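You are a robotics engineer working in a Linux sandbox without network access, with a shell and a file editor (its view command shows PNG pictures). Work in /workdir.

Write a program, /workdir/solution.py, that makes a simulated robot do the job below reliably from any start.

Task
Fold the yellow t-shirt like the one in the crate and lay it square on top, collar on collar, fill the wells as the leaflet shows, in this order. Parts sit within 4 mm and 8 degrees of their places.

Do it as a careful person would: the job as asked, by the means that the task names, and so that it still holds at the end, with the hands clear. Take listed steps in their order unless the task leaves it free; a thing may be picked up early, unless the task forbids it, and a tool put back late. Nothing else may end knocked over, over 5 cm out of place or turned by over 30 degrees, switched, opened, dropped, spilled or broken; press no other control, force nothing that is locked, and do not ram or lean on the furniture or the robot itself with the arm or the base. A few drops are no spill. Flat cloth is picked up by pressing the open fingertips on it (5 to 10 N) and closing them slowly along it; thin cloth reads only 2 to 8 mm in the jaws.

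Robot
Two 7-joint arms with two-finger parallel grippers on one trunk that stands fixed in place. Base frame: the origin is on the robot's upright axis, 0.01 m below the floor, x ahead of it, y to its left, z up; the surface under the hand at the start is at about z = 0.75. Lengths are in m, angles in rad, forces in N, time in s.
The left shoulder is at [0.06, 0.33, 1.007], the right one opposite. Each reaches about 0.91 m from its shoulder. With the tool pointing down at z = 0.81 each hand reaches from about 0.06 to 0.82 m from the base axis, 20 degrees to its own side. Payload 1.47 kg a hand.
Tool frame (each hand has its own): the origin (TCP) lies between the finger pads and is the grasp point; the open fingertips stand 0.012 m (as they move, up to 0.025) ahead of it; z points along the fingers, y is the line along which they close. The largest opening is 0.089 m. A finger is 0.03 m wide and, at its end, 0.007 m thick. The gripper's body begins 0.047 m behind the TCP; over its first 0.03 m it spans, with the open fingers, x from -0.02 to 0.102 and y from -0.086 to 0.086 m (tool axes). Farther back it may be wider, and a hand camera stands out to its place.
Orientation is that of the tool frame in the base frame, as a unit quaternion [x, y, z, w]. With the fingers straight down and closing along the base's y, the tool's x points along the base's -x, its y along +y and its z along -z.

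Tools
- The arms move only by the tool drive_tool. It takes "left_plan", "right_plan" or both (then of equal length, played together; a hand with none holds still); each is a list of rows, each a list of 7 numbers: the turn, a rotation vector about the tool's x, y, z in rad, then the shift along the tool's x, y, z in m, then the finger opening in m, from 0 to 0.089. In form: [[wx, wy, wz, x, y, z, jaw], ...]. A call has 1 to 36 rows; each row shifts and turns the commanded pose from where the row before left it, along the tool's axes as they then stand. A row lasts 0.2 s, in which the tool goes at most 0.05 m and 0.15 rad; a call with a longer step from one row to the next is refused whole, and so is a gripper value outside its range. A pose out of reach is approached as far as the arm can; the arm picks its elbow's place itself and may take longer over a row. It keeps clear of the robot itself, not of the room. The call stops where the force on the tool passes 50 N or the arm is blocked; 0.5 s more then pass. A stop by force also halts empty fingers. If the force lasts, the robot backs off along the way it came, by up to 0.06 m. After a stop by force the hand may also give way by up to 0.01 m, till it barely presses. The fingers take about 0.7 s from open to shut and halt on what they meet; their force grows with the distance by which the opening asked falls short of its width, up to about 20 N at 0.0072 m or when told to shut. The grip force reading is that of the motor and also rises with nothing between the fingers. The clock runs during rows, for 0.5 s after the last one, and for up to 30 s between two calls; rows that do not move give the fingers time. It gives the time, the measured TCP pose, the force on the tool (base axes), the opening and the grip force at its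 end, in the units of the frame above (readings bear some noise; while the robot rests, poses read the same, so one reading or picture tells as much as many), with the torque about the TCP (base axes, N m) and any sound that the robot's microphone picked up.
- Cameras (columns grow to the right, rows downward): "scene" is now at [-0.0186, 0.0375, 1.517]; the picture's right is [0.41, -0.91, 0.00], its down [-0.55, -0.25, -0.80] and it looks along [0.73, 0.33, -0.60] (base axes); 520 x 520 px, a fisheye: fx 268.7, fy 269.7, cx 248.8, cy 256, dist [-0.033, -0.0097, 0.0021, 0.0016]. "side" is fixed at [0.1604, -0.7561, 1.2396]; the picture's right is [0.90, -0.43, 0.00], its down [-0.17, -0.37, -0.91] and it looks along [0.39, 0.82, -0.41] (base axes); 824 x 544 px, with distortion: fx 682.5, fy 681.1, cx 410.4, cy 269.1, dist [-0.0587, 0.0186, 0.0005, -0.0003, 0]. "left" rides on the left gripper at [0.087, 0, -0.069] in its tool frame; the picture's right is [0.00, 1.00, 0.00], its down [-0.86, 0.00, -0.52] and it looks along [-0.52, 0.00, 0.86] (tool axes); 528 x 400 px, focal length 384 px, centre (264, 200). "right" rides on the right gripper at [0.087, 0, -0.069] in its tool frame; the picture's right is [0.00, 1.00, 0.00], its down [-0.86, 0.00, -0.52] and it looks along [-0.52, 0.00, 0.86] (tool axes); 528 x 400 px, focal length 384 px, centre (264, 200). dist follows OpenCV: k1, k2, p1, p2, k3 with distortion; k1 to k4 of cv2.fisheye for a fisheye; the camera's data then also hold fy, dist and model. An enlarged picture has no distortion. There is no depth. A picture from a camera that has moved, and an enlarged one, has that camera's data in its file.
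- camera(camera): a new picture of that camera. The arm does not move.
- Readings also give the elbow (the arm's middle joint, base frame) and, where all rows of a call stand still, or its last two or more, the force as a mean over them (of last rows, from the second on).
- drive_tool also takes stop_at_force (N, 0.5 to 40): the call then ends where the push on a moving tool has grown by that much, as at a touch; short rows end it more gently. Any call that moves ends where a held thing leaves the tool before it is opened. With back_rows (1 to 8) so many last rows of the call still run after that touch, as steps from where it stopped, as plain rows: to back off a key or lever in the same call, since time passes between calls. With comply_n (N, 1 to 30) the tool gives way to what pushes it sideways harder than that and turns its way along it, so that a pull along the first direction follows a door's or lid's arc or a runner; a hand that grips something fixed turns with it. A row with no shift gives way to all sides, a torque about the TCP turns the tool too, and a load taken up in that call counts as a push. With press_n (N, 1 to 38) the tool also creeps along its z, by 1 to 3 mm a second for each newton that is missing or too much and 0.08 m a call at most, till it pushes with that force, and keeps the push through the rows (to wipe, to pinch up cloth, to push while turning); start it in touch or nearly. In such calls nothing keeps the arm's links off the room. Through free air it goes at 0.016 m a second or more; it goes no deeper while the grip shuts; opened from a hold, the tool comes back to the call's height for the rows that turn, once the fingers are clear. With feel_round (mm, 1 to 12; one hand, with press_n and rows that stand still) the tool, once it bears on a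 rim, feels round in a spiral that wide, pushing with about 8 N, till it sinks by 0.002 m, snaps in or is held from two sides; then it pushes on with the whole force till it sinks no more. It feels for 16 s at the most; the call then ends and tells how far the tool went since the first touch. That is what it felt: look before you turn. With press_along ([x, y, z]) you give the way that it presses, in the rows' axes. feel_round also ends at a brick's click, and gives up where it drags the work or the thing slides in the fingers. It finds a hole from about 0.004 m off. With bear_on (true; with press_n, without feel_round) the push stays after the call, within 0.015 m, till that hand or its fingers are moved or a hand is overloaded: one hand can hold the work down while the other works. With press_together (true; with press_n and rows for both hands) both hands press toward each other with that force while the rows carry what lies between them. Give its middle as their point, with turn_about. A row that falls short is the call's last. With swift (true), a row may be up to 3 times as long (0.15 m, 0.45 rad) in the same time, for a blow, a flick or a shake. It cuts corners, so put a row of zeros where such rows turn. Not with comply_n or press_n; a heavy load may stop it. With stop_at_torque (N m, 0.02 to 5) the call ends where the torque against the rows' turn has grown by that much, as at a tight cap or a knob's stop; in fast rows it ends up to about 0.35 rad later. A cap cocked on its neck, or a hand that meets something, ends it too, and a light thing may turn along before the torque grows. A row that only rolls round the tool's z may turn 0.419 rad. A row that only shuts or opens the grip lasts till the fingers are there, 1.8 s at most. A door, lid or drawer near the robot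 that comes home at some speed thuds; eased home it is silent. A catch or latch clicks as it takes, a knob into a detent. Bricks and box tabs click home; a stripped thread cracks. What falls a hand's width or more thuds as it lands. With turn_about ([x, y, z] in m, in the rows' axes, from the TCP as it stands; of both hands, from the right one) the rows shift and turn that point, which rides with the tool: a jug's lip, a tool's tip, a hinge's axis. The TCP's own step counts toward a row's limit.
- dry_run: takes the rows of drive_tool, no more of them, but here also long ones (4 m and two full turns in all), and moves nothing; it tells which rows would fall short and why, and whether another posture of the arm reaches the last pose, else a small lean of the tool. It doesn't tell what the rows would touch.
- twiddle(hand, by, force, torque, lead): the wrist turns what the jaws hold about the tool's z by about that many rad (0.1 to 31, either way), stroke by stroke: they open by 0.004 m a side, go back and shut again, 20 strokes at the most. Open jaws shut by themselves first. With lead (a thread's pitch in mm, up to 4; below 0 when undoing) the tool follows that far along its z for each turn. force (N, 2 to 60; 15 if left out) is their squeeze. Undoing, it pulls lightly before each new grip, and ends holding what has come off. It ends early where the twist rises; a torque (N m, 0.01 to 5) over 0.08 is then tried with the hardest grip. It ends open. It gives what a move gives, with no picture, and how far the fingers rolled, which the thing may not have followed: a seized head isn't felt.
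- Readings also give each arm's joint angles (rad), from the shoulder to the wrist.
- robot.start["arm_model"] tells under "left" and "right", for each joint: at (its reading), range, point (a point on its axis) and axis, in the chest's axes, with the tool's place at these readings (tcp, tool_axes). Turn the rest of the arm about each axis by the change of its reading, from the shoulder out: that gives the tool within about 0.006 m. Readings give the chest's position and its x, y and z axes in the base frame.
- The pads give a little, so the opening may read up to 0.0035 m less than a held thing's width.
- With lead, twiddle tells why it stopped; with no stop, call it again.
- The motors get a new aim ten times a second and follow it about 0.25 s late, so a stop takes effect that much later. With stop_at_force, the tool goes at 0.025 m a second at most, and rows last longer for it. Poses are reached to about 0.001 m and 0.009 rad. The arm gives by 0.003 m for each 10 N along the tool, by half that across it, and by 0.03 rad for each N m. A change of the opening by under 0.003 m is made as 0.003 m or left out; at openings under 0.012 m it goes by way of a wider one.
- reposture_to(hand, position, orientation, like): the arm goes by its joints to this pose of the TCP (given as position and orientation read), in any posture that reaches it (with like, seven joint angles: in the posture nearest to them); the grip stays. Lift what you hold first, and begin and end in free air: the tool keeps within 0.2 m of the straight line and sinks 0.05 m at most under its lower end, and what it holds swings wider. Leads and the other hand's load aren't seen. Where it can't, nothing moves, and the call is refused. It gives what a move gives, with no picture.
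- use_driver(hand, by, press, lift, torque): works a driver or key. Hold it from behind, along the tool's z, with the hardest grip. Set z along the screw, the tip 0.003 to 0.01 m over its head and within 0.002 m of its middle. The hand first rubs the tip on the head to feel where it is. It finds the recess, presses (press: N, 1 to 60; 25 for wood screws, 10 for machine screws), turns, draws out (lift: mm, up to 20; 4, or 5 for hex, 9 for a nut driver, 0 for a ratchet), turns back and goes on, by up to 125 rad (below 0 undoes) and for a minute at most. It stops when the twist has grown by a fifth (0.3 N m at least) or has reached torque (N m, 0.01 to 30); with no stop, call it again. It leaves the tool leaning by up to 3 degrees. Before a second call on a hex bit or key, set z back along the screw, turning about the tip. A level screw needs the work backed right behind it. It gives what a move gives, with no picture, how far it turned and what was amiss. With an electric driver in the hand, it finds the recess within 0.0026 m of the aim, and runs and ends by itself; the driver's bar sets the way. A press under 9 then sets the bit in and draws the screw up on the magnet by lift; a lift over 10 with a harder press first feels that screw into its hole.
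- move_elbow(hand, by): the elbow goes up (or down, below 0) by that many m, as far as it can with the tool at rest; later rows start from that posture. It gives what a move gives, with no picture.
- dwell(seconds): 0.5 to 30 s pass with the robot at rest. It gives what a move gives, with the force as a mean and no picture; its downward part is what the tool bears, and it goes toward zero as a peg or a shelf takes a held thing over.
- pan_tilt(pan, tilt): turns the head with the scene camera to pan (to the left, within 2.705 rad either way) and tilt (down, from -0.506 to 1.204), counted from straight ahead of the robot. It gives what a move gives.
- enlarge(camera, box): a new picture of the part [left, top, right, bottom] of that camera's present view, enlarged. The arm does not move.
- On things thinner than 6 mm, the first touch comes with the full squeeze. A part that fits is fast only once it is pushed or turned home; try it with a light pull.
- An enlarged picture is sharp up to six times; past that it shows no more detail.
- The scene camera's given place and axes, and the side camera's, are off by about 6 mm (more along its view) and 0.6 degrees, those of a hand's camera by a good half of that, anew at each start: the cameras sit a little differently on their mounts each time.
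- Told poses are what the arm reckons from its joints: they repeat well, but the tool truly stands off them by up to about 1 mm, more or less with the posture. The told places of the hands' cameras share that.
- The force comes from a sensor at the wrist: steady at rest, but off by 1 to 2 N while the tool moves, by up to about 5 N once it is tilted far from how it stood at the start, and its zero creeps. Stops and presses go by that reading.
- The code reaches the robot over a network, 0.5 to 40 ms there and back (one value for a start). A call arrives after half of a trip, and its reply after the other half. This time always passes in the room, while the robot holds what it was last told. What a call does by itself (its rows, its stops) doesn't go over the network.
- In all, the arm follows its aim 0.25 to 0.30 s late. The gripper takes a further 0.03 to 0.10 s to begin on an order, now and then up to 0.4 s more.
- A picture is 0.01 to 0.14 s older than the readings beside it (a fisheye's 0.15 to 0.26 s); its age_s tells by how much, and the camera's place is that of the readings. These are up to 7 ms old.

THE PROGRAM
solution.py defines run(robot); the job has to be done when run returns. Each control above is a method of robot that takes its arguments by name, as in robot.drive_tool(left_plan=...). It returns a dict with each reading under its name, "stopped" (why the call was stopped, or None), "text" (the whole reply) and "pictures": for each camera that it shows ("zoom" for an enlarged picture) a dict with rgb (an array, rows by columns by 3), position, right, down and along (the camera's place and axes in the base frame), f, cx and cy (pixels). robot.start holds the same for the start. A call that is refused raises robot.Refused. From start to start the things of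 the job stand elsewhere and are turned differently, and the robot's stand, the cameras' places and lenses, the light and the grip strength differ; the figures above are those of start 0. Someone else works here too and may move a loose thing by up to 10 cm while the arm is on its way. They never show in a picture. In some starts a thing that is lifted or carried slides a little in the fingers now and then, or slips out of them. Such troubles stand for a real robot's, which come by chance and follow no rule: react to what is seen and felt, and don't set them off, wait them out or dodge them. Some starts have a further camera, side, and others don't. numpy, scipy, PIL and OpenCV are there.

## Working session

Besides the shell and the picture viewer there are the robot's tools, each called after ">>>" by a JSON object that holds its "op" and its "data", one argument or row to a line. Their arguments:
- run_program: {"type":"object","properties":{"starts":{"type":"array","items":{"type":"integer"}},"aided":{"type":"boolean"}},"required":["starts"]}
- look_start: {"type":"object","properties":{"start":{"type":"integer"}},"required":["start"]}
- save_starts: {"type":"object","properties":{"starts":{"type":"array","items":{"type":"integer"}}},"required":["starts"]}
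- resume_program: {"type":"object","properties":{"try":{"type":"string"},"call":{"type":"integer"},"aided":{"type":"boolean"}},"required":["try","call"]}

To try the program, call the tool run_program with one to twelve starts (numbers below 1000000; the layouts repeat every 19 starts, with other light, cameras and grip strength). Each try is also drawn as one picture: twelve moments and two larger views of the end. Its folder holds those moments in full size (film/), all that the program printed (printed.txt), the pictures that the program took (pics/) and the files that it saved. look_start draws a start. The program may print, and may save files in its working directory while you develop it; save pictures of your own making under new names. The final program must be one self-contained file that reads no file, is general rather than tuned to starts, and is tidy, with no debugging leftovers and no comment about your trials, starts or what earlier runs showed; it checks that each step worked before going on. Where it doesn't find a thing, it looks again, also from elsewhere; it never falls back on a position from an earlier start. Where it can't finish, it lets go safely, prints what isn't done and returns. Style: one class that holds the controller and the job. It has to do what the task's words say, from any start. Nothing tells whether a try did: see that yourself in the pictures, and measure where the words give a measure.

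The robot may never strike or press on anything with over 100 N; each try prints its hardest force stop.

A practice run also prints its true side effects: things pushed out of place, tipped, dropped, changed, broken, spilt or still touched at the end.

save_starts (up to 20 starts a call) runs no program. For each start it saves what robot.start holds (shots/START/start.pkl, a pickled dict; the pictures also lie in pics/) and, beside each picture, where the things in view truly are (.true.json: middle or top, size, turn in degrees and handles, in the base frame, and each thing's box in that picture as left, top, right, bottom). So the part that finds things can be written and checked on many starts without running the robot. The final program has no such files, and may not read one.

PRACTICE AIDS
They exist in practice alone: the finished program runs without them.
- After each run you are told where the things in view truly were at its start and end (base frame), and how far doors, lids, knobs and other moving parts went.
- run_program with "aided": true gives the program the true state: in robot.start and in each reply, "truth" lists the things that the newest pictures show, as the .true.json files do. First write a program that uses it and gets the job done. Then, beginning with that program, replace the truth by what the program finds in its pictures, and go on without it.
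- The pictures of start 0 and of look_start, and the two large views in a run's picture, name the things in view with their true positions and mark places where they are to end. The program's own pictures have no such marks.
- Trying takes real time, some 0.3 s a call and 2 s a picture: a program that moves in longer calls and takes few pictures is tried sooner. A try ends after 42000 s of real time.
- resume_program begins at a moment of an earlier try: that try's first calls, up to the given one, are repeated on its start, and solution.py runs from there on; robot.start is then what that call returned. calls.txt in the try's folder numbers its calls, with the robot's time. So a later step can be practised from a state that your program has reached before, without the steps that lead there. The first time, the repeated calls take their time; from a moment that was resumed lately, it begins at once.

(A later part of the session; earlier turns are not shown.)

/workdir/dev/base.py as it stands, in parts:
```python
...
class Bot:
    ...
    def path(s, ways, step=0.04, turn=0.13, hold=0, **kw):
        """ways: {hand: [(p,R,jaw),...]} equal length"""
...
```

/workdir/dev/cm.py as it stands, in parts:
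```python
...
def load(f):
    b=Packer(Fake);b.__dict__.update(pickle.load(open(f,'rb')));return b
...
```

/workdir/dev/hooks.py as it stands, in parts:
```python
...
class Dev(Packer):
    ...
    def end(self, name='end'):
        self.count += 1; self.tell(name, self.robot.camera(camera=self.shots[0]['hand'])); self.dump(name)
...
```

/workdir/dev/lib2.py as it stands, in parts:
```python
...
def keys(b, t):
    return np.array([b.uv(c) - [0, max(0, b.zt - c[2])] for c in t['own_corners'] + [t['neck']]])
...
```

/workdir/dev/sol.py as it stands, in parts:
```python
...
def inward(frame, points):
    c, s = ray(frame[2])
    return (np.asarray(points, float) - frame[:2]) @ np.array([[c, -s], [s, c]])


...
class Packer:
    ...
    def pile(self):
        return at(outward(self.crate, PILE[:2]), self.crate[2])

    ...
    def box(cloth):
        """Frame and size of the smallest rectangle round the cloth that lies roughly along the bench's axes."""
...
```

```bash
cd /workdir && cat src/30_parts.py src/60_job.py dev/hooks.py dev/d3.py dev/d4.py dev/tail.py mk.sh dev/ed.py dev/cm.py dev/end.py
```

```text
    # ------------------------------------------------------------------ handling the parts and the crate

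    def well(self, name):
        return at(outward(self.crate, PARTS[name].well[:2]), self.crate[2])

    def pile(self):
        return at(outward(self.crate, PILE[:2]), self.crate[2])

    def obstacles(self, but=None):
        """Frame, footprint and height of what stands on the bench."""
        things = [(self.crate, CRATE[2:], RIM), (self.pile(), np.add(PILE[2:], 0.02), PILE_TOP + 0.035 * ('shirt' in self.done))]
        if self.cloth is not None and but != 'shirt':
            things.append((*self.box(self.bench[self.cloth]), 0.08))
        return things + [(frame, PARTS[name].size, PARTS[name].height + FLOOR * (name in self.done))
                         for name, frame in self.parts.items() if name != but]

    def clearance(self, way, things):
        """The least distance between the gripper at a way point and the bench or these obstacles."""
        p, R, jaw = way
        hull = [(x, side * (jaw / 2 + y), z) for x in (-0.016, 0, 0.016) for side in (1, -1)
                for y, z in ((0, self.tip(jaw)), (0.008, self.tip(jaw)), (0.014, 0), (0.024, -0.022), (0.041, -0.047))]
        hull += [(x, y, z) for y in (-0.04, 0, 0.04)
                 for x, z in ((-0.02, -0.047), (0.04, -0.047), (0.102, -0.047), (-0.04, -0.08), (-0.045, -0.12))]
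        hull = p + R.apply(hull)
        return np.min([hull[:, 2]] + [np.maximum(beyond(frame, size, hull[:, :2]), hull[:, 2] - top) for frame, size, top in things])

    def grip_way(self, name, xy, base, yaw, lean, play):
        """The way point that has the fingers round the upper end of a part standing at xy."""
        part = PARTS[name]
        R = tool(yaw, lean)
        pads = self.tips_at(xy, base + max(part.height - 0.04, 0.029), R, part.size[-1])[0] + R.apply(UP * 0.006)
        return at(xy, pads[2]) - R.apply(UP * 0.006), R, min(part.size[-1] + play, WIDE)

    def plan_grip(self, name, goal, base):
        """The hand, the lean, and the tool's headings at a part and at its goal that suit best."""
        plans, things = [], self.obstacles(name)
        for h in HANDS:
            for lean in np.arange(0, 1.1, 0.1):
                ends = []
                for frame, z, play in ((self.parts[name], 0.0, 0.022), (goal, base, 0.01)):
                    options = [(9.0, 0.0)]
                    for yaw in frame[2] + np.arange(0, 6.28, np.pi / (1 if len(PARTS[name].size) > 1 else 12)):
                        turn = abs(wrap(yaw - self.bearing(h, frame)))
                        way = self.grip_way(name, frame[:2], z, yaw, lean, play)
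                        if turn < 2.3 and self.stretch(h, *way[:2]) < WRIST_REACH - 0.008:
                            options.append((0.1 * turn + 150 * max(0.0, (0.001 if z else 0.008) - self.clearance(way, things)), yaw))
                    ends.append(min(options))
                plans.append((ends[0][0] + ends[1][0] + lean + self.distance(h, goal), h, lean, ends[0][1], ends[1][1]))
        if min(plans)[0] > 4:
            raise RuntimeError('there is no way to grip the ' + name)
        return min(plans)[1:]

    def close_views(self, h, xy, z):
        return [self.look(h, xy, 0.27, turn, 0.25, z) for turn in (1.2, -1.2)]

    def pick(self, name, h, yaw, lean):
        """Close a hand on a part, after a last look from just above it."""
        part, frame = PARTS[name], self.parts[name]
        p, R, jaw = self.grip_way(name, frame[:2], 0.0, yaw, lean, 0.022)
        self.travel({h: (p + UP * 0.1, R, WIDE)})
        again = self.find_part(name, [self.picture(h)], frame[:2], 0.02, trusting=True)
        if again is None or norm(again[:2] - frame[:2]) > 0.005:
            raise RuntimeError('the %s is not where it was' % name)
        self.go(h, (p + UP * 0.045, R, jaw))
        if self.go(h, (p, R, jaw), stop_at_force=4) or not self.arrived(h, (p, R)):
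            raise RuntimeError('the fingers do not get round the ' + name)
        self.go(h, (p, R, part.size[-1] + 0.006), (p, R, part.size[-1] - 0.005), rest=1)
        self.note('grip', name, h, yaw, lean, again - frame, self.width(h), self.last[h + '_grip_force'])
        if abs(self.width(h) - part.size[-1]) > 0.004:
            raise RuntimeError('the %s is not in the fingers' % name)
        self.holding.add(h)

    def route(self, name, start, goal):
        """Points, with heights, that take a part to its goal as low as may be."""
        vias = np.vstack([grid([0.03, -0.53], [0.42, 0.64], 0.02).reshape(-1, 2), (start + goal) / 2])
        share = np.linspace(0, 1, 60)[:, None, None]
        path = np.concatenate([start + share * (vias - start), vias + share * (goal - vias)])
        room = norm(PARTS[name].size) / 2 + 0.015
        tops = np.max([top * (beyond(frame, size, path) < room) for frame, size, top in self.obstacles(name)], 0)
        best = np.argmin(8 * tops.max(0) + norm(vias - start) + norm(vias - goal) + 0.01 * norm(vias - vias[-1]))
        path, tops = path[:, best], tops[:, best]
        steps = np.unique(np.cumsum(norm(np.diff(path, axis=0))) // 0.02, return_index=True)[1]
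        return at(path, (tops - 2 * norm(path - path[:, None])).max(1) + 0.013)[[*steps, -1]]

    def carry(self, name, h, goal, yaws, lean):
        start = self.parts[name][:2]
        path = self.route(name, start, goal[:2])
        ends = (self.bearing(h, xy) + wrap(yaw - self.bearing(h, xy)) for xy, yaw in zip((start, goal), yaws))
        self.go(h, *(self.grip_way(name, p[:2], p[2], yaw, lean, -0.005) for p, yaw in zip(path, np.linspace(*ends, len(path)))), step=0.03)

    def seat(self, name, h, goal, yaw, lean):
        """Lower the held part into its well; where it meets the edge, try again a little to the side."""
        def way(offset, z):
            return self.grip_way(name, goal[:2] + offset, z, yaw, lean, -0.005)

        def height():
            return self.pose(h)[0][2] - way(0, 0.0)[0][2]

        offsets = [np.zeros(2)] + [0.0014 * ring * ray(yaw + np.pi * i / (3 * ring)) for ring in (1, 2, 3) for i in range(6 * ring)]
        likely, above = np.zeros(2), STRIP + 0.007
        for _ in range(14):
            offset = offsets.pop(int(np.argmin(norm(np.array(offsets) - likely))))
            self.go(h, way(offset, above), rest=1)
            before = np.array(self.last[h + '_ft_torque'])
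            if not self.go(h, way(offset, STRIP - 0.007), step=0.0012, stop_at_force=2.5) or height() < STRIP - 0.004:
                self.go(h, way(offset, FLOOR - 0.003), step=0.002, stop_at_force=7)
                self.note('seated', offset, height(), self.last[h + '_wrist_force'])
                if height() < STRIP - 0.008:
                    return True
            torque = self.axes.inv().apply(self.last[h + '_ft_torque'] - before)
            likely = 0.8 * offset + 0.0014 * unit([torque[1], -torque[0]])
            self.note('rim', offset, height(), self.last[h + '_wrist_force'], torque)
            above = max(height(), STRIP) + 0.003
            self.go(h, way(offset, above))
        return False

    def release(self, h, play):
        self.holding.discard(h)
        self.go(h, self.shifted(h, 0, min(self.width(h) + play, WIDE)), rest=1)
        self.go(h, self.shifted(h, UP * 0.06), step=0.03)

    def set_down(self, name, h, goal, yaw, lean):
        self.go(h, self.grip_way(name, goal[:2], 0.014, yaw, lean, -0.005), step=0.03)
        self.go(h, self.grip_way(name, goal[:2], -0.003, yaw, lean, -0.005), step=0.002, stop_at_force=3)
        self.parts[name] = goal
        self.release(h, 0.014)

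    def intrusion(self, name, points):
        """How far a part standing at these points reaches into the room that the shirt and the crate need."""
        rooms = [(np.array([0.3, self.line + 0.06, 0.0]), (0.8, 0.88))]
        for a, b in zip(self.berths, self.berths[1:]):
            rooms += [(frame, np.add(CRATE[2:], 0.016)) for frame in np.linspace(a, b, 4)[1:] if norm(a - b) > 0]
        return norm(PARTS[name].size) / 2 - np.min([beyond(frame, size, points) for frame, size in rooms], 0)

    def free_spot(self, name):
        """A place on the bench for a part, clear of everything."""
        spots = grid([0.05, -0.53], [0.36, 0.74], 0.01).reshape(-1, 2)
        room = np.min([beyond(frame, size, spots) for frame, size, _ in self.obstacles(name)], 0)
        cost = norm(spots - self.parts[name][:2]) - 30 * np.minimum(room, 0.062) + 100 * np.maximum(self.intrusion(name, spots), -0.01)
        cost += 10 * np.min([[max(0.78, self.distance(h, spot), self.distance(h, self.parts[name])) for spot in spots] for h in HANDS], 0)
        return at(spots[cost.argmin()], 0.0)

    def move_part(self, name, goal=None):
        """One attempt to take a part to a place on the bench or, without one, into its well."""
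        if name not in self.parts:
            raise RuntimeError('the %s is nowhere in sight' % name)
        base = FLOOR if goal is None else 0.0
        h = self.plan_grip(name, self.well(name) if base else goal, base)[0]
        if base:
            goal = self.locate_well(name, h)
        frame = self.find_part(name, self.close_views(h, self.parts[name][:2], PARTS[name].height), self.parts[name][:2], 0.02, trusting=True)
        if frame is None:
            raise RuntimeError('the %s is not where it was' % name)
        self.parts[name] = frame
        h, lean, *yaws = self.plan_grip(name, goal, base)
        self.pick(name, h, yaws[0], lean)
        self.carry(name, h, goal, yaws, lean)
        if not base:
            return self.set_down(name, h, goal, yaws[1], lean)
        if not self.seat(name, h, goal, yaws[1], lean):
            self.parts[name] = goal
            self.carry(name, h, frame, yaws[::-1], lean)
            self.set_down(name, h, frame, yaws[0], lean)
            raise RuntimeError('the %s does not go into its well' % name)
        self.release(h, 0.011)

    def locate_well(self, name, h):
        for _ in range(2):
            shots = [self.look(h, self.well(name)[:2], 0.3, turn, 0.0, STRIP) for turn in (1.2, -1.2)]
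            empty = [other for other in PARTS if other not in self.done][:2]
            wells = outline(*((*np.subtract(PARTS[other].well[:2], PARTS[name].well[:2]), *PARTS[other].well[2:]) for other in empty))
            frame, score = next(self.matches(shots, {STRIP: wells}, self.well(name), 0.01, cell=0.0007))
            self.note('well', name, frame - self.well(name), score)
            if score > 0.35:
                self.crate = self.crate + frame - self.well(name)
                return frame
            self.locate_crate()
        raise RuntimeError('the well of the %s does not show' % name)

    def sits(self, name):
        """Whether a part is seen to stand on the floor of its well."""
        well = self.well(name)
        shots = [self.look(self.nearer(well), well[:2], 0.27, turn, slant, FLOOR + PARTS[name].height) for turn, slant in ((0.6, 0), (0, 0.6))]
        frame = self.find_part(name, shots, well[:2], 0.015, FLOOR, trusting=True)
        self.note('sits', name, None if frame is None else frame - well)
        return frame is not None and norm(frame[:2] - well[:2]) < 0.005

    def wall_grip(self, h, x, frames):
        """Way points that have a hand on the crate's left wall with the crate in each of these frames, or None."""
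        for lean in np.arange(0, 1.0, 0.05):
            ways = [self.tips_at(outward(frame, [x, (CRATE[3] + CRATE_INSIDE[3]) / 4]), 0.013, tool(frame[2], lean), 0.0) for frame in frames]
            if max(self.stretch(h, *way[:2]) for way in ways) < WRIST_REACH - 0.008:
                return ways
        return None

    def crate_grip(self, goal):
        """The hand on the wall, and way points from where the crate is toward a goal, as far as the hands reach."""
        hole, far = PARTS['coffee tin'].well, norm(goal[:2] - self.crate[:2])
        for share in np.arange(1, min(0.9, 0.03 / far), -0.1):
            frames = self.crate, self.crate + share * (goal - self.crate)
            ways = dict(left=self.wall_grip('left', hole[0], frames),
                        right=[self.tips_at(outward(frame, hole[:2]), 0.014, tool(frame[2]), 0.026) for frame in frames])
            if ways['left'] and max(self.stretch('right', *way[:2]) for way in ways['right']) < WRIST_REACH:
                return 'left', ways
        for h in HANDS:
            ways = self.wall_grip(h, 0.0, (self.crate, self.crate + min(1.0, 0.07 / far) * (goal - self.crate)))
            if ways:
                return h, {h: ways}
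        raise RuntimeError('the crate is out of reach')

    def slide_crate(self, goal):
        """Slide the crate to a frame, with one hand on its wall and the fingers of the other in a well."""
        for _ in range(5):
            if norm(self.crate[:2] - goal[:2]) < 0.012:
                return
            h, ways = self.crate_grip(goal)
            self.travel({k: (w[0][0] + UP * 0.035, w[0][1], 0.024 if k == h else 0.014) for k, w in ways.items()})
            if self.move({k: [(*w[0][:2], self.jaw[k])] for k, w in ways.items()}, 0.004, stop_at_force=5):
                raise RuntimeError('the fingers do not get a hold on the crate')
            self.move({k: w[:1] for k, w in ways.items()}, rest=1)
            if not 0.004 < self.width(h) < 0.012:
                raise RuntimeError("the crate's wall is not in the fingers")
            stuck = self.move({k: w[1:] for k, w in ways.items()}, stop_at_force=18)
            self.note('slid', stuck, [self.last[k + '_wrist_force'] for k in ways])
            self.move({k: [self.shifted(k, UP * z, 0.022) for z in (0, 0, 0.05)] for k in ways}, 0.03)
            self.crate = self.crate + at((self.pose(h)[0] - ways[h][0][0])[:2], 0.0)
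            self.locate_crate()
            if stuck:
                break
        raise RuntimeError('the crate does not slide')

    # ------------------------------------------------------------------ the job

    def withdraw(self):
        """Put down whatever is still held, open the hands and take them out of the way."""
        laden = [h for h in HANDS if h in self.holding and self.width(h) > self.jaw[h] + 0.0006][:1]
        for h in set(HANDS) - self.parked - set(laden):
            self.release(h, 0.014)
            self.park(h)
        for h in laden:
            tips = self.fingertips(h)
            if self.jaw[h] == 0 and (tips[2] > 0.03 or tips[0] < 0):
                stops = (tips[:2], 0.55), ((0.22, self.line - 0.1), 0.55), ((0.2, self.line + 0.1 * SIDE[h]), 0.05)
                self.go(h, *(self.over(h, xy, z, self.yaw(h)) for xy, z in stops), slack=np.inf)
            self.holding.discard(h)
            self.go(h, self.shifted(h, -UP * max(0.0, self.fingertips(h)[2] - 0.02)), stop_at_force=3, slack=np.inf)
            self.release(h, 0.014)
            self.park(h)

    def persist(self, step, *arguments, tries=4):
        """Do a step; where it goes wrong, withdraw, look at everything anew and try it again."""
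        for left in reversed(range(tries)):
            try:
                return step(*arguments)
            except (RuntimeError, self.robot.Refused) as trouble:
                if not left:
                    raise
                print('Trying again:', trouble)
                self.withdraw()
                if self.crate is not None:
                    self.locate_crate()
                    self.take_stock()

    def plan_bench(self):
        """Choose where to spread and halve the shirt, and where to have the crate meanwhile, for both hands to reach.
        The berths are the crate's frames in turn: as found, out of the shirt's way, on its way, and taking the shirt."""
        def slid(x, y):
            return at(outward(self.crate, [x, y]), self.crate[2])

        def cost(plan):
            x, y, line = plan
            short = [self.distance(h, outward(slid(x, y), [0.115, PILE[1] + SIDE[h] * 0.075])) - 0.89 for h in HANDS]
            short += [self.distance('right', (self.draw_depth(line) + 0.41, line - 0.075)) - 0.845, wall + y + 0.17 - line]
            return 20 * np.maximum(short, 0).sum() + 0.1 * (y != aside) + 0.3 * (y + abs(line - self.line)) + 0.2 * (x < 0) - 2 * x

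        wall, shifts = self.crate[1] + CRATE[3] / 2, np.arange(0, -0.205, -0.01)
        far = np.array([self.distance('right', (0.25, wall + shift + 0.22)) for shift in shifts])
        aside = 0.0 if far[0] < 0.89 else shifts[np.argmin(abs(far - 0.84))]
        self.line = np.clip(self.shoulder('left')[1] - 0.13, wall + aside + 0.31, wall + aside + 0.4)
        x, y, self.fold_line = min(product((0, -0.04, -0.08), aside + np.arange(0, 0.27, 0.02),
                                           self.line + np.arange(-0.14, 0.11, 0.02)), key=cost)
        self.berths = [slid(0, 0), slid(0, aside), slid(0, y), slid(x, y)]
        self.note('PLAN', aside, x, y, self.line, self.fold_line, cost((x, y, self.fold_line)))

    def make_room(self):
        """Move aside the parts that are in the way, and the crate if need be."""
        for name in PARTS:
            if name not in self.parts:
                raise RuntimeError('the %s is nowhere in sight' % name)
        self.observe((0.22, self.berths[0][1] + 0.6))
        for name in sorted(self.parts, key=lambda name: self.parts[name][1]):
            if self.intrusion(name, self.parts[name][:2]) > 0:
                self.move_part(name, self.free_spot(name))
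        self.slide_crate(self.berths[1])

    def pack_shirt(self):
        self.fold_sides(self.unfold())
        self.fold_in_half()
        self.locate_crate()
        for berth in self.berths[2:]:
            self.persist(self.slide_crate, berth)
        self.lay_on_pile()
        self.note('OVER', self.overhang())
        self.end()
        self.done.append('shirt')

    def fill(self, name):
        there = name not in self.parts or norm(self.parts[name][:2] - self.well(name)[:2]) < 0.02
        if not (there and self.sits(name)):
            self.move_part(name)
            if not self.sits(name):
                raise RuntimeError('the %s does not sit in its well' % name)
        self.done.append(name)
        self.parts[name] = self.well(name)

    def work(self):
        self.persist(self.survey, tries=3)
        self.take_stock()
        self.plan_bench()
        self.persist(self.make_room, tries=6)
        self.persist(self.pack_shirt, tries=self.V.get('tries', 4))
        for berth in self.berths[2], self.berths[0]:
            self.persist(self.slide_crate, berth)
        for name in PARTS:
            self.persist(self.fill, name, tries=5)

    def run(self):
        for step in self.work, self.withdraw:
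            try:
                step()
            except (RuntimeError, self.robot.Refused) as trouble:
                print('Stopped:', trouble)
        missing = [name for name in ('shirt', *PARTS) if name not in self.done]
        print('Not packed: ' + ', '.join(missing) if missing else 'The crate is packed.')

import os, pickle, time, traceback, sys
START = int(os.getcwd().split('start')[-1].split('_')[0]) if 'start' in os.getcwd() else -1
class Dev(Packer):
    V = {}; count = 0; t0 = time.time()
    def snap(self, name):
        r = self.robot.camera(camera='scene'); self.count += 1
        cv2.imwrite('c%02d_%s.png' % (self.count, name), r['pictures']['scene']['rgb'][..., ::-1])
        self.tell(name, r)
        if name == 'mid': self.dump(name)
    def tell(self, name, r):
        for t in r.get('truth') or []:
            if t['name'] == 'yellow t-shirt':
                self.keys = self.local(t['own_corners'] + [t['neck']])
                self.note('TRUE', name, '%.0fmin' % ((time.time() - self.t0) / 60), np.round(1000 * self.keys).astype(int).tolist(), t['lies_open'], 'top', t['top_z'] - self.origin[2])
                if name == 'end': self.note('BOXTRUE', np.round(1000 * inward(self.pile(), self.local(t['corners'] + [t['neck']])[:, :2])).astype(int).tolist())
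    def dump(self, name):
        pickle.dump({k: v for k, v in self.__dict__.items() if k not in ('robot', 'bench', 'last')}, open('o%02d_%s.pkl' % (self.count, name), 'wb'))
    def restore(self, f):
        self.__dict__.update(pickle.load(open('/workdir/runs/' + f, 'rb')))
        self.model = self.model or pickle.load(open('/workdir/shots/0/start.pkl', 'rb'))['arm_model']
    def end(self, name='end'):
        self.count += 1; self.tell(name, self.robot.camera(camera=self.shots[0]['hand'])); self.dump(name)
    def observe(self, *a, **k):
        P = super().observe(*a, **k); self.end('obs')
        return P
    def withdraw(self):
        if sys.exc_info()[1]: print('   AT', [(f.name, f.lineno) for f in traceback.extract_tb(sys.exc_info()[2])]); self.snap('trouble')
        super().withdraw()
    def work(self):
        try: super().work()
        except Exception: print('   AT', [(f.name, f.lineno) for f in traceback.extract_tb(sys.exc_info()[2])]); self.snap('trouble'); raise

def run(robot):
    b = Dev(robot); k = START % 12
    b.V = dict(cuff=[(-0.32, -0.028), (-0.345, -0.022), (-0.335, -0.04)][k % 3], hem=[-0.018, -0.028][k % 2], inset=[0.022, 0.03][k // 2 % 2], step=[0.07, 0.1][k // 6], rounds=4, tries=1); b.note(b.V)
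    b.run()

RUN = int(os.getcwd().split('/')[-1].split('_')[0]) if 'start' in os.getcwd() else 0
def lay(self, inset=0.03, cant=0.0, depth=0.006, squeeze=0.0, cant2=None, jaw=0.05, step=0.07):
        cant2 = cant if cant2 is None else cant2
        frame, size = self.box(self.bench[self.cloth])
        grip, span = self.near_corners(0.02, depth); span -= 2 * (inset - 0.02)
        self.pinch_abreast(grip, span, jaw, cant)
        pile, hang = self.pile(), size[0] - 0.03
        def stop(base, x, z):
            return at(outward(base, [size[0] / 2 + x, 0]), base[2]), z, 0.0
        high = hang + RIM + 0.03
        span = norm(self.fingertips('left') - self.fingertips('right'))
        a = self.abreast(span, OUTWARD, stop(frame, -hang, 0.04), cant=cant)
        down = [stop(pile, -0.009 - back * hang, PILE_TOP + 0.012 + rise * hang) for back, rise in ((-0.02, 1), (0.2, 0.82), (0.6, 0.5), (0.95, 0.12), (1, 0))]
        b = self.abreast(span - squeeze, OUTWARD, stop(frame, -0.5 * hang, high), *(stop(pile, x, high) for x in (-0.03, -0.01, -0.005)), cant=cant2)
        c = self.abreast(span - squeeze, OUTWARD, *down[:3], cant=cant2)
        d = self.abreast(span, OUTWARD, *down[3:], cant=cant)
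        self.lead({h: a[h] + b[h] for h in HANDS}, step=step)
        way = self.axes.apply(at(pile[:2] + [0.11, 0], 0.16)) + self.origin - [0, 0, 1.52]
        self.robot.pan_tilt(pan=heading(way), tilt=float(np.arctan2(-way[2], norm(way[:2]))))
        cv2.imwrite('c00_hang.png', self.robot.enlarge(camera='scene', box=[195, 195, 315, 315])['pictures']['zoom']['rgb'][..., ::-1])
        self.lead({h: c[h] + d[h] for h in HANDS}, step=step)
        self.holding.clear()
        back = at(-ray(pile[2]), 0.0)
        self.move({h: [self.shifted(h, back * x + UP * z, 0.024) for x, z in ((0.005, 0.006), (0.01, 0.008), (0.03, 0.008), (0.025, 0.09))]
                   for h in HANDS}, 0.03)
def run(robot):
    b = Dev(robot)
    b.restore('029_start%d/o14_obs.pkl' % START)
    if RUN == 30:
      for span in (0.12, 0.1, 0.08, 0.06):
        for cant in (0, -0.2, -0.4):
            rows = b.rows(b.abreast(span, OUTWARD, ((0.07, 0.2, 0), 0.1, 0), cant=cant), 4, 1.5)
            print(span, cant, robot.dry_run(left_plan=rows['left'], right_plan=rows['right'])['text'][:260])
    V = [dict(inset=0.05), dict(squeeze=0.04), dict(inset=0.04, depth=0.022, jaw=0.08)][RUN - 31]
    print(V); lay(b, **V)
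    b.note('OVER', b.overhang()); b.end()
_run = run
def run(robot):
    import sys, traceback
    out = sys.stdout
    sys.stdout = open('log.txt', 'w')
    try:
        _run(robot)
    except Exception:
        traceback.print_exc(file=sys.stdout); print(repr(sys.exc_info()[1]), file=out)
    finally:
        sys.stdout.close(); sys.stdout = out
cd /workdir; cat src/[0-9]*.py > dev/sol.py; cat dev/sol.py "$@" > solution.py; python3 -c "import solution"
def sub(f,*pairs):
    s=open('/workdir/'+f).read()
    for a,b in pairs:
        assert a in s,(f,a)
        s=s.replace(a,b)
    open('/workdir/'+f,'w').write(s)
def put(f,a,b,new):
    s=open('/workdir/'+f).read();i=s.index(a);j=s.index(b,i+1) if b else len(s)
    open('/workdir/'+f,'w').write(s[:i]+new+s[j:])
import sys,glob;sys.path.insert(0,'/workdir/dev')
from off import *
def load(f):
    b=Packer(Fake);b.__dict__.update(pickle.load(open(f,'rb')));return b
def ortho(b,low=(-0.06,-0.3),high=(0.6,0.72),cell=0.002,z=0.004,keys=True,S=None):
    XY=grid(low,high,cell);tot=0;cnt=0
    for s in S or b.shots:
        w=b.sample(s,cv2.distanceTransform(np.pad(b.unhidden(s)[1:-1,1:-1],1).astype(np.uint8),cv2.DIST_L2,3),at(XY,z))**6
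        tot=tot+w[...,None]*b.sample(s,s['rgb'],at(XY,z));cnt=cnt+w
    im=np.ascontiguousarray((tot/np.maximum(cnt,1e-9)[...,None]).astype(np.uint8))
    if keys and hasattr(b,'keys'):
        for k,c in zip(b.keys,[(255,0,0),(255,0,255),(0,0,255),(0,255,255),(255,255,255)]):
            i=((k[:2]-low)/cell).astype(int);cv2.circle(im,(int(i[1]),int(i[0])),3,c,-1)
    return np.ascontiguousarray(im[::-1,::-1])
if __name__=='__main__':
    run,starts,pat,cols=sys.argv[1],sys.argv[2].split(','),sys.argv[3],int(sys.argv[4]);cell=float(sys.argv[5]) if len(sys.argv)>5 else 0.003
    box=[float(x) for x in sys.argv[6].split(',')] if len(sys.argv)>6 else (-0.06,-0.2,0.58,0.72)
    if starts==['all']: starts=[d.split('start')[-1] for d in sorted(glob.glob(f'/workdir/runs/{run}_start*'))]
    ims=[];lab=[]
    for s in starts:
      for p in pat.split(','):
        p,*ix=p.split(':')
        F=sorted(glob.glob(f'/workdir/runs/{run}_start{s}/[oc][0-9][0-9]_{p}.*'),key=lambda f:f.split('/')[-1][1:3])
        if ix: F=[F[int(i)] if -len(F)<=int(i)<len(F) else None for i in ix]
        for f in F:
            W,H=int((box[3]-box[1])/cell),int((box[2]-box[0])/cell)
            im=np.zeros((H,W,3),np.uint8) if f is None else ortho(load(f),box[:2],box[2:],cell,z=0.04 if 'end' in f else 0.004) if f.endswith('pkl') else cv2.imread(f)[120:440,30:490,::-1]
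            ims.append(cv2.resize(im,(W,H)));lab.append(s+' '+(f.split('/')[-1][:-4] if f else ''))
    show(ims,cols,1,lab)
import sys;sys.path.insert(0,'/workdir/dev')
from cm import *
ims=[];lab=[]
for d in sys.argv[1:]:
  for d in sorted(glob.glob(f'/workdir/runs/{d}')):
    for f in glob.glob(d+'/c00_hang.png'): ims.append(cv2.resize(cv2.imread(f)[...,::-1],(340,340)));lab.append('')
    for f in sorted(glob.glob(d+'/o*end.pkl')):
        b=load(f);c=0.001;XY=grid([-0.17,-0.17],[0.17,0.17],c)[::-1,::-1]
        im=np.ascontiguousarray(b.sample(b.shots[0],b.shots[0]['rgb'],at(outward(b.pile(),XY),0.04)))
        cv2.rectangle(im,(170-108,170-122),(170+107,170+122),(0,0,255),1);ims.append(im);lab.append(d.split('/')[-1].replace('start',''))
show(ims,4,1,lab)
```

```bash
cd /workdir && python dev/end.py '029_*' '031_*' '032_*' '033_*' && grep -h -E "BOXTRUE|OVER|STRIP|PACKET" runs/029_start91[4-6]/log.txt runs/03[1-3]*/log.txt
```

```text
[425] STRIP 0.442 0.198
[479] PACKET [0.1918 0.2028 0.04  ] [0.253  0.2059] 0.947
[531] OVER [0.004  0.0125 0.016  0.0205]
[531] BOXTRUE [[104, -131], [102, 119], [-132, 90], [-119, -84], [111, 23]]
[389] STRIP 0.46 0.1982
[429] PACKET [0.1727 0.2685 0.04  ] [0.2284 0.2054] 0.9191
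[508] OVER [0.004  0.0065 0.002  0.0125]
[508] BOXTRUE [[111, -105], [111, 99], [-104, 105], [-110, -108], [109, 6]]
[510] OVER [ 0.      0.0105  0.024  -0.0035]
[510] BOXTRUE [[107, 97], [-117, 114], [-129, -75], [67, -100], [95, -7]]
[517] OVER [0.     0.0025 0.022  0.0085]
[517] BOXTRUE [[107, 97], [-118, 108], [-127, -86], [82, -97], [96, -1]]
[508] OVER [-0.01    0.0145  0.042   0.0105]
[508] BOXTRUE [[71, -75], [68, 114], [-150, 110], [-137, -88], [65, 26]]
```

View /workdir/tmp/a.png

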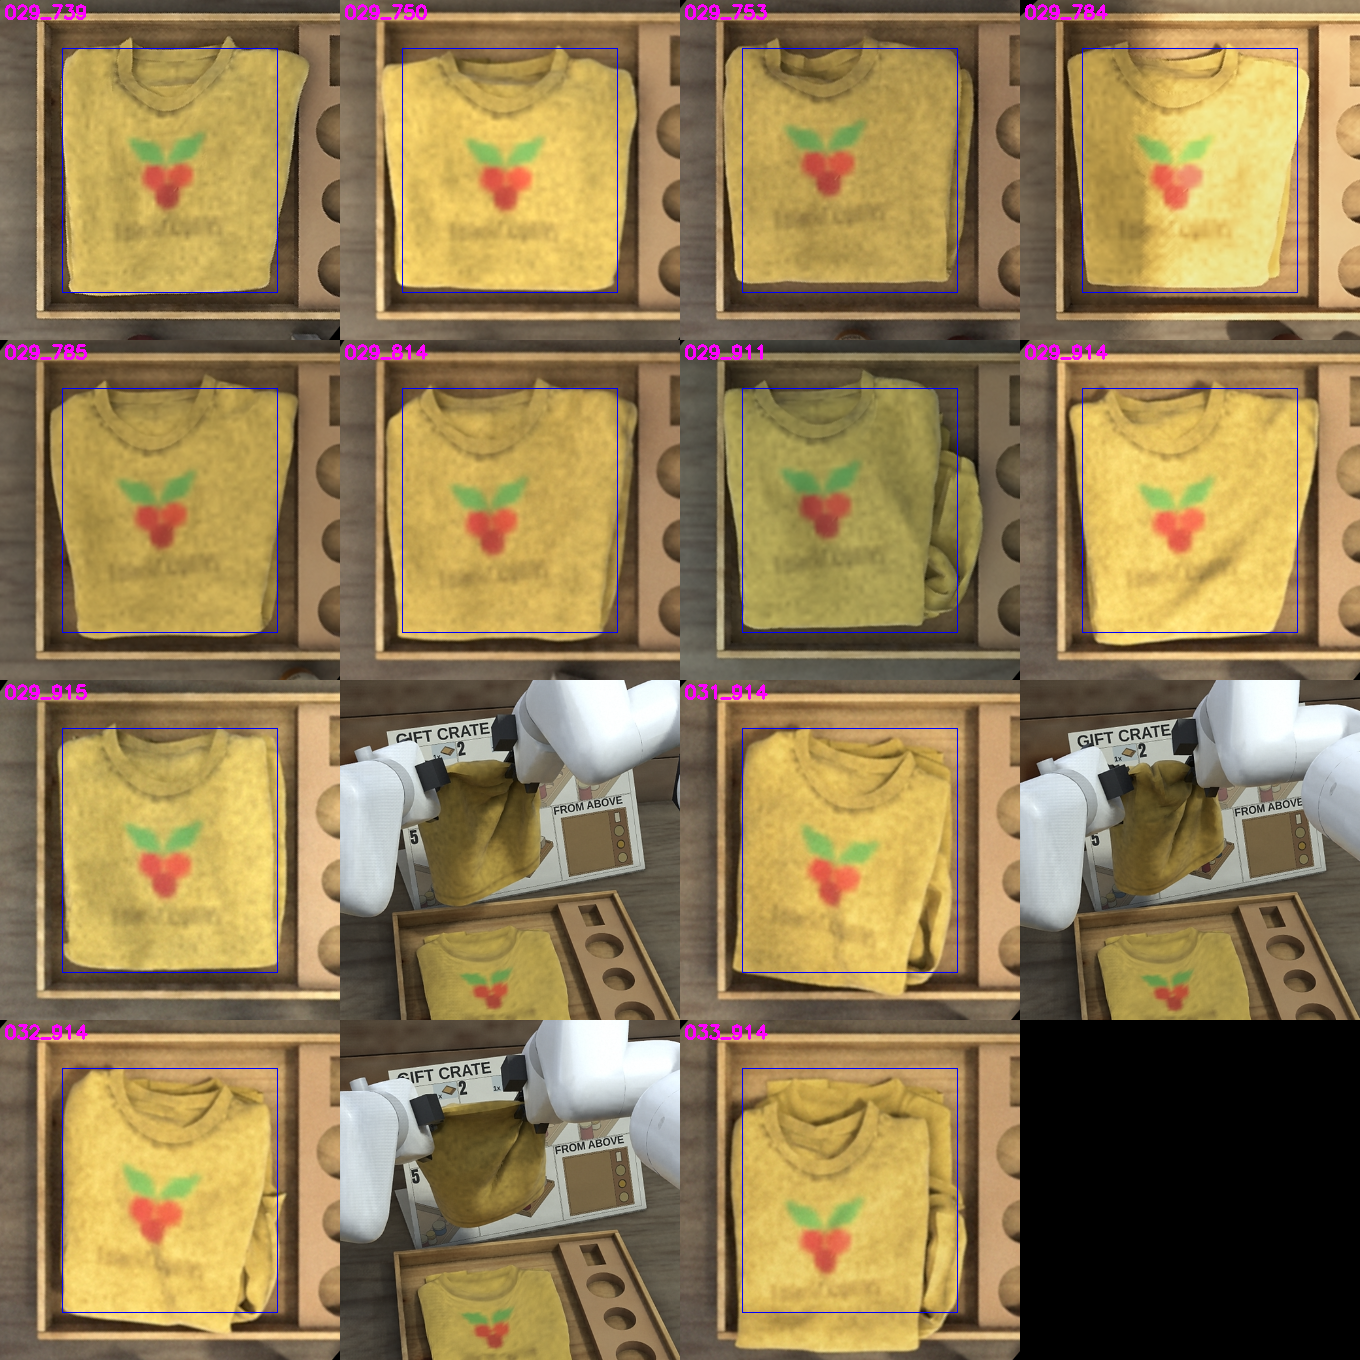

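```bash
cd /workdir && for s in 739 750 753 784 785 814 911 914 915; do echo == $s; head -1 runs/029_start$s/log.txt | cut -c1-120; grep -B3 -A1 "OVER" runs/029_start$s/log.txt | grep -E "pinch|BOXTRUE" | cut -c1-200; grep -E "STRIP|PACKET" runs/029_start$s/log.txt; done; python dev/cm.py 029 739,750,915,914,911 obs:-6:-5:-4:-3:-1 5 0.0018 -0.02,0.0,0.52,0.56
```

```text
== 739
[0] {'cuff': (-0.345, -0.022), 'hem': -0.028, 'inset': 0.03, 'step': 0.1, 'rounds': 4, 'tries': 1}
[664] pinch {'left': ([0.066, 0.228], [1.6, -0.0], 0.0071), 'right': ([0.07, 0.078], [-1.54, -0.1], 0.0053)}
[598] STRIP 0.4427 0.206
[636] PACKET [0.187 0.15  0.   ] [0.25  0.208] 0.9707
== 750
[0] {'cuff': (-0.32, -0.028), 'hem': -0.018, 'inset': 0.03, 'step': 0.1, 'rounds': 4, 'tries': 1}
[492] pinch {'left': ([0.068, 0.266], [1.72, -0.0], 0.0059), 'right': ([0.093, 0.101], [-1.42, -0.05], 0.0056)}
[424] STRIP 0.4477 0.211
[463] PACKET [0.1887 0.1984 0.12  ] [0.2364 0.2172] 0.9443
== 753
[0] {'cuff': (-0.32, -0.028), 'hem': -0.028, 'inset': 0.022, 'step': 0.1, 'rounds': 4, 'tries': 1}
[460] pinch {'left': ([0.073, 0.285], [1.56, -0.0], 0.0073), 'right': ([0.07, 0.101], [-1.59, -0.0], 0.0057)}
[374] STRIP 0.4494 0.2055
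[427] PACKET [ 0.1742  0.1912 -0.02  ] [0.2217 0.2193] 0.9584
== 784
[0] {'cuff': (-0.345, -0.022), 'hem': -0.018, 'inset': 0.022, 'step': 0.07, 'rounds': 4, 'tries': 1}
[536] pinch {'left': ([0.071, 0.396], [1.59, -0.0], 0.0065), 'right': ([0.074, 0.232], [-1.55, -0.0], 0.0043)}
[441] STRIP 0.4423 0.1989
[481] PACKET [0.1861 0.3181 0.05  ] [0.2381 0.2112] 0.9759
== 785
[0] {'cuff': (-0.335, -0.04), 'hem': -0.028, 'inset': 0.022, 'step': 0.07, 'rounds': 4, 'tries': 1}
[589] pinch {'left': ([0.073, 0.534], [1.62, -0.0], 0.0068), 'right': ([0.08, 0.381], [-1.52, -0.0], 0.0065)}
[423] STRIP 0.4454 0.1887
[475] PACKET [0.1905 0.4665 0.09  ] [0.2434 0.1911] 0.948
== 814
[0] {'cuff': (-0.345, -0.022), 'hem': -0.018, 'inset': 0.03, 'step': 0.1, 'rounds': 4, 'tries': 1}
[475] pinch {'left': ([0.07, 0.385], [1.65, -0.0], 0.0072), 'right': ([0.083, 0.225], [-1.49, -0.05], 0.0072)}
[378] STRIP 0.448 0.21
[416] PACKET [0.1927 0.3196 0.13  ] [0.2498 0.216 ] 0.9718
== 911
[0] {'cuff': (-0.335, -0.04), 'hem': -0.028, 'inset': 0.03, 'step': 0.1, 'rounds': 4, 'tries': 1}
[496] pinch {'left': ([0.066, 0.351], [1.7, -0.0], 0.0067), 'right': ([0.088, 0.184], [-1.44, -0.0], 0.0052)}
[396] STRIP 0.442 0.208
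[435] PACKET [0.1788 0.2851 0.17  ] [0.2227 0.2211] 0.9437
== 914
[0] {'cuff': (-0.335, -0.04), 'hem': -0.018, 'inset': 0.03, 'step': 0.07, 'rounds': 4, 'tries': 1}
[511] pinch {'left': ([0.067, 0.274], [1.63, -0.0], 0.0065), 'right': ([0.076, 0.125], [-1.51, -0.0], 0.0072)}
[425] STRIP 0.442 0.198
[479] PACKET [0.1918 0.2028 0.04  ] [0.253  0.2059] 0.947
== 915
[0] {'cuff': (-0.32, -0.028), 'hem': -0.028, 'inset': 0.03, 'step': 0.07, 'rounds': 4, 'tries': 1}
[489] pinch {'left': ([0.064, 0.339], [1.62, -0.0], 0.0052), 'right': ([0.07, 0.191], [-1.52, -0.0], 0.008)}
[389] STRIP 0.46 0.1982
[429] PACKET [0.1727 0.2685 0.04  ] [0.2284 0.2054] 0.9191
```

View /workdir/tmp/a.png

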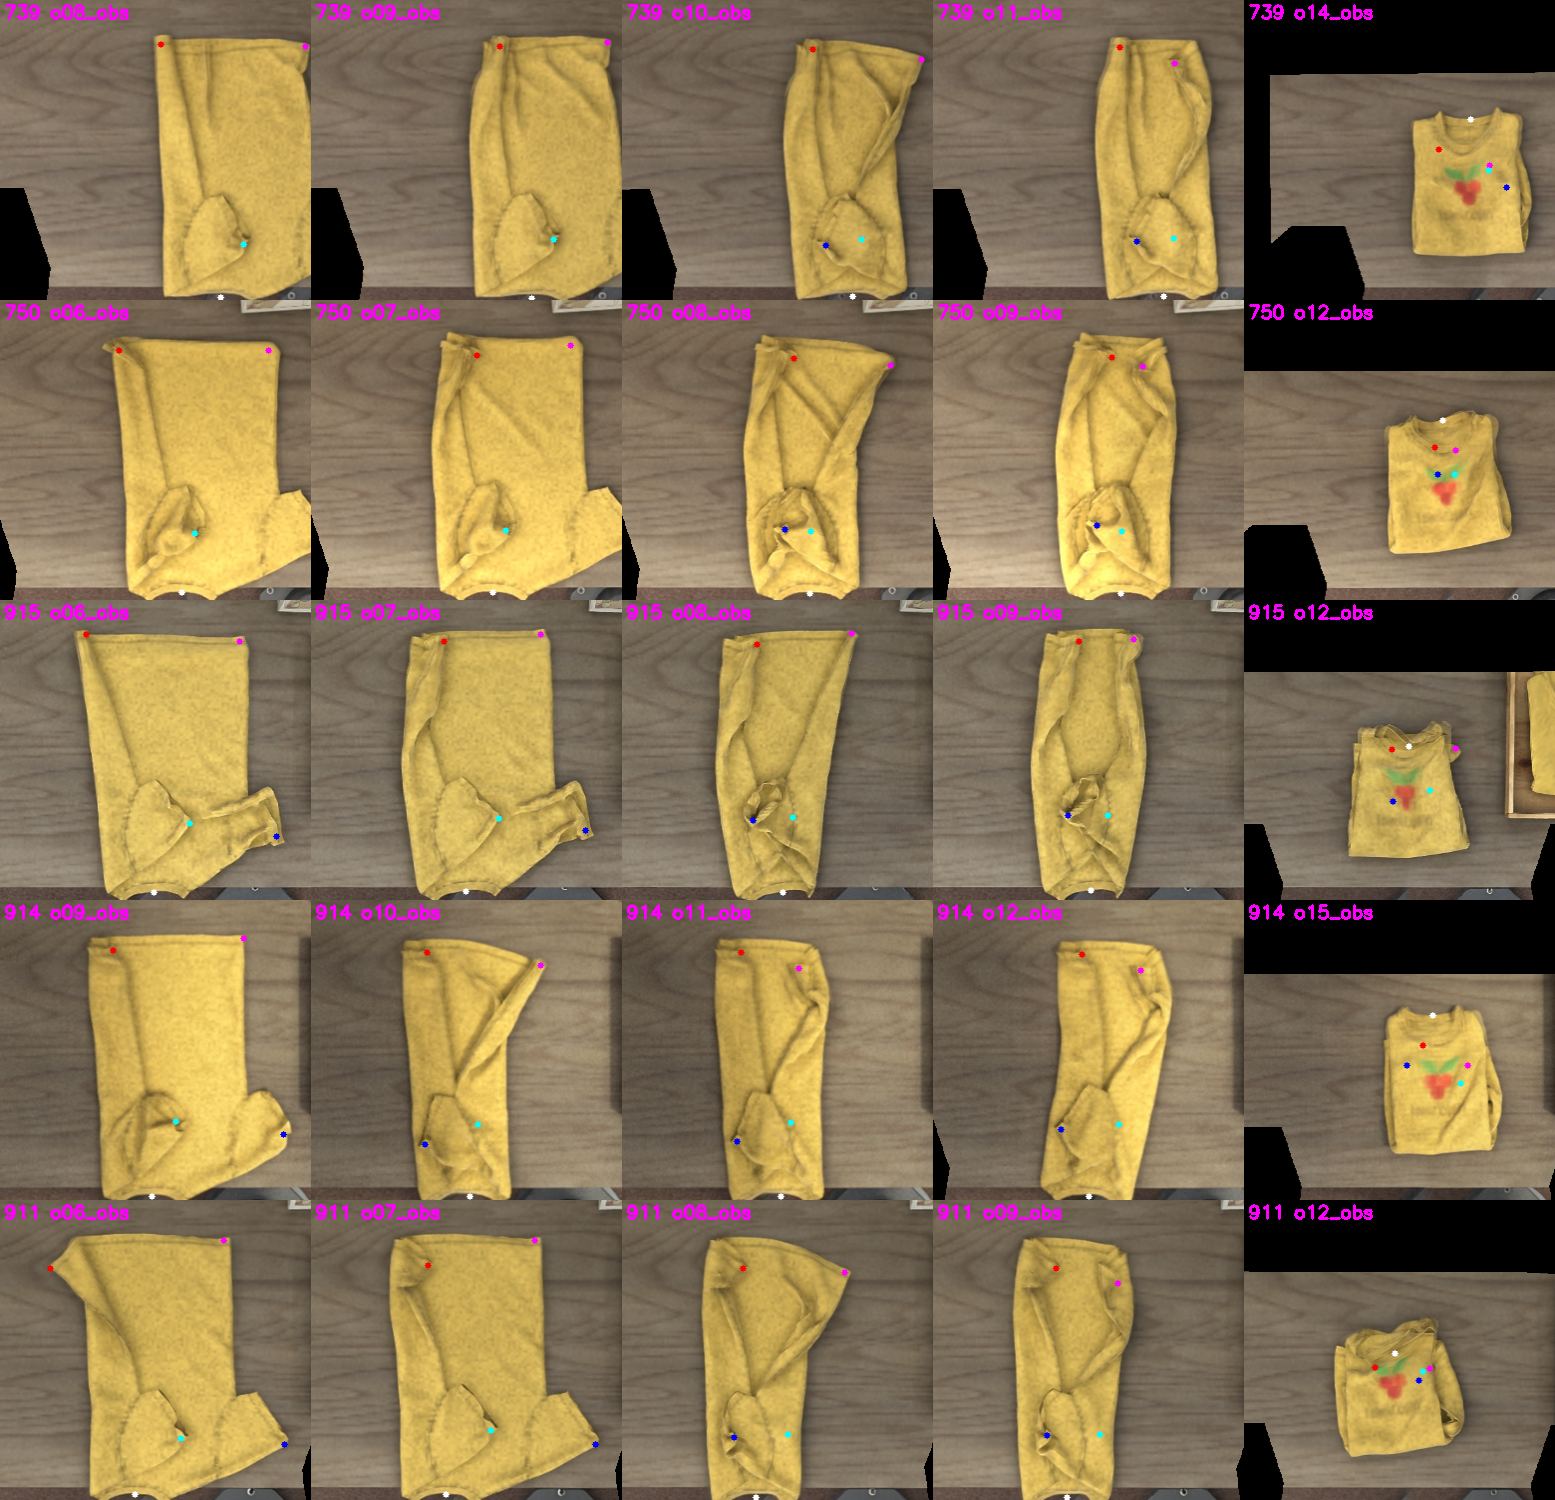

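```bash
cd /workdir && cat > dev/keys.py <<'E'
import sys;sys.path.insert(0,'/workdir/dev')
from cm import *
for d in sys.argv[1:]:
  for d in sorted(glob.glob(f'/workdir/runs/{d}')):
    E=sorted(glob.glob(d+'/o*end.pkl'));O=sorted(glob.glob(d+'/o*obs.pkl'))
    if not E: continue
    s=d[-3:]
    if O:
        b=load(O[-1]);f,_=b.box(b.bench[b.cloth]);print(s,'pre ',np.round(1000*inward(f,b.keys[:,:2])).astype(int).tolist())
    b=load(E[-1]);print(s,'post',np.round(1000*inward(b.pile(),b.keys[:,:2])).astype(int).tolist())
E
python dev/keys.py '029_*' '03[1-3]*'; grep -h "TRUE end" runs/029*/log.txt | sed 's/.*\]\]//'; python - <<'E'
import json
t=json.load(open('/workdir/shots/0/pics/000_scene.true.json'))
for x in (t if isinstance(t,list) else t.get('things',t)):
    if 'shirt' in str(x) : print(x)
E
```

```text
739 pre  [[64, 59], [36, -33], [-4, -62], [27, -30], [118, 2]]
739 post [[82, 81], [95, -80], [69, -33], [60, -15], [122, -9]]
750 pre  [[68, 6], [56, -31], [18, 8], [15, -23], [113, -15]]
750 post [[83, 40], [74, -84], [44, -8], [46, 17], [107, 6]]
753 pre  [[79, 28], [71, -28], [16, 76], [18, -33], [61, 19]]
753 post [[74, 47], [96, -93], [59, 18], [68, -15], [113, 33]]
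784 pre  [[41, 40], [25, -57], [9, -38], [26, -12], [113, 8]]
784 post [[86, 28], [75, -96], [76, 9], [66, -25], [111, 16]]
785 pre  [[55, 65], [17, -61], [18, -16], [26, -46], [115, 3]]
785 post [[88, 32], [79, -54], [87, -13], [76, -20], [121, 14]]
814 pre  [[68, 29], [34, -76], [43, -7], [29, -48], [118, -3]]
814 post [[92, 20], [82, -99], [83, -14], [57, -9], [115, 20]]
911 pre  [[47, 31], [27, -66], [10, -43], [24, -52], [65, -8]]
911 post [[97, 74], [34, -120], [52, -5], [52, -23], [123, 34]]
914 pre  [[68, 31], [29, -48], [33, 62], [-4, -34], [120, 11]]
914 post [[75, 33], [84, -99], [94, -16], [50, -36], [111, 23]]
915 pre  [[79, 23], [78, -92], [-15, 25], [3, -41], [83, -7]]
915 post [[106, 42], [115, -79], [13, 7], [41, -41], [109, 6]]
914 post [[80, 19], [-4, -80], [8, 34], [34, -27], [95, -7]]
914 post [[64, 8], [-6, -92], [5, 3], [46, -42], [96, -1]]
914 post [[28, 30], [-8, -101], [-28, 25], [10, -28], [65, 26]]
 0.3 top 0.0625
 0.29 top 0.0675
 0.32 top 0.0654
 0.27 top 0.0687
 0.31 top 0.0616
 0.32 top 0.0627
 0.32 top 0.0634
 0.3 top 0.0581
 0.29 top 0.0671
{'name': 'yellow t-shirt', 'centre': [0.575, 0.616, 0.776], 'corners': [[0.681, 0.673, 0.752], [0.532, 0.76, 0.757], [0.459, 0.559, 0.755], [0.608, 0.486, 0.779]], 'top_z': 0.83, 'own_corners': [[0.525, 0.583, 0.755], [0.542, 0.634, 0.751], [0.591, 0.585, 0.751], [0.545, 0.759, 0.757]], 'lies_open': 0.21, 'neck': [0.606, 0.661, 0.751]}
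```

```bash
cd /workdir && for s in 739 914 814; do echo == $s; awk '/FIT/{buf=""} {buf=buf"\n"$0} /STRIP/{print buf; exit}' runs/029_start$s/log.txt | grep -E "FIT|TRUE|pinch" | cut -c1-150 | sed 's/TRUE obs [0-9]*min//'; done; ls runs | tr '\n' ' ' | sed 's/_start[0-9]*//g' | tr ' ' '\n' | uniq -c | tail -12 | tr '\n' ' '; df -h /workdir | tail -1
```

```text
== 739
[509] FIT [0.4542 0.1669 0.0193] 0.0132 0.0216
[516] pinch {'left': ([0.103, 0.406], [0.02, -0.0], 0.0024)}
[532]  [[441, 271, 17], [436, 9, 10], [82, -96, 10], [81, 121, 25], [-16, 163, -13]] 0.74 top 0.0245
[540] pinch {'left': ([0.427, 0.27], [-0.08, 0.3], 0.0053)}
[554]  [[436, 221, 25], [443, 26, 11], [90, -94, 11], [89, 122, 25], [-17, 162, -11]] 0.71 top 0.0375
[561] pinch {'left': ([0.129, -0.078], [0.08, -0.0], 0.0024)}
[578]  [[431, 217, 25], [412, 21, 12], [78, 194, 32], [88, 128, 18], [-14, 144, -13]] 0.52 top 0.0375
[585] pinch {'left': ([0.395, 0.03], [0.08, 0.2], 0.0032)}
[598]  [[434, 224, 22], [405, 125, 21], [85, 193, 32], [90, 127, 18], [-14, 144, -13]] 0.51 top 0.0385
== 914
[338] FIT [0.4619 0.2914 0.0271] 0.0059 0.0226
[346] pinch {'left': ([0.114, 0.522], [0.05, -0.0], 0.0029)}
[362]  [[408, 435, 5], [451, 122, 1], [97, 50, 5], [118, 241, 21], [-13, 287, -5]] 0.74 top 0.0371
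[370] pinch {'left': ([0.404, 0.432], [-0.03, 0.45], 0.0022)}
[383]  [[430, 358, 21], [451, 122, 1], [97, 50, 5], [121, 243, 20], [-13, 287, -5]] 0.73 top 0.0371
[389] pinch {'left': ([0.138, 0.056], [0.05, -0.0], 0.0032)}
[403]  [[425, 353, 21], [403, 146, 19], [80, 355, 26], [116, 259, 22], [-14, 275, -12]] 0.49 top 0.0401
[411] pinch {'left': ([0.379, 0.154], [0.09, 0.4], 0.0036)}
[425]  [[426, 347, 21], [397, 242, 24], [86, 353, 22], [119, 256, 23], [-14, 275, -12]] 0.48 top 0.0361
== 814
[277] FIT [ 0.4625  0.3017 -0.0242] 0.0082 0.0252
[284] pinch {'left': ([0.128, 0.552], [-0.04, -0.0], 0.0028)}
[299]  [[416, 462, 14], [440, 148, 4], [73, 55, 7], [73, 254, 16], [-12, 319, 1]] 0.76 top 0.0307
[304] pinch {'left': ([0.415, 0.454], [-0.08, 0.75], 0.002)}
[319]  [[423, 358, 16], [440, 148, 4], [73, 55, 7], [82, 256, 16], [-12, 319, 1]] 0.75 top 0.0287
[324] pinch {'left': ([0.384, 0.416], [-0.11, 0.5], 0.0032)}
[338]  [[429, 351, 18], [448, 161, 4], [79, 57, 7], [86, 257, 16], [-12, 318, 1]] 0.73 top 0.0377
[344] pinch {'left': ([0.121, 0.07], [0.01, -0.0], 0.002)}
[359]  [[427, 353, 11], [412, 154, 4], [95, 338, 29], [88, 270, 20], [-12, 302, -3]] 0.56 top 0.0467
[365] pinch {'left': ([0.389, 0.156], [0.03, 0.6], 0.0032)}
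[378]  [[431, 346, 11], [395, 230, 27], [102, 334, 29], [89, 267, 21], [-12, 302, -3]] 0.52 top 0.0477
     12 022      12 023       1 024      12 025      12 026       1 027       1 028      12 029       1 030       1 031       1 032       1 033 /dev/vda        252G  6.7G   75G   9% /
```

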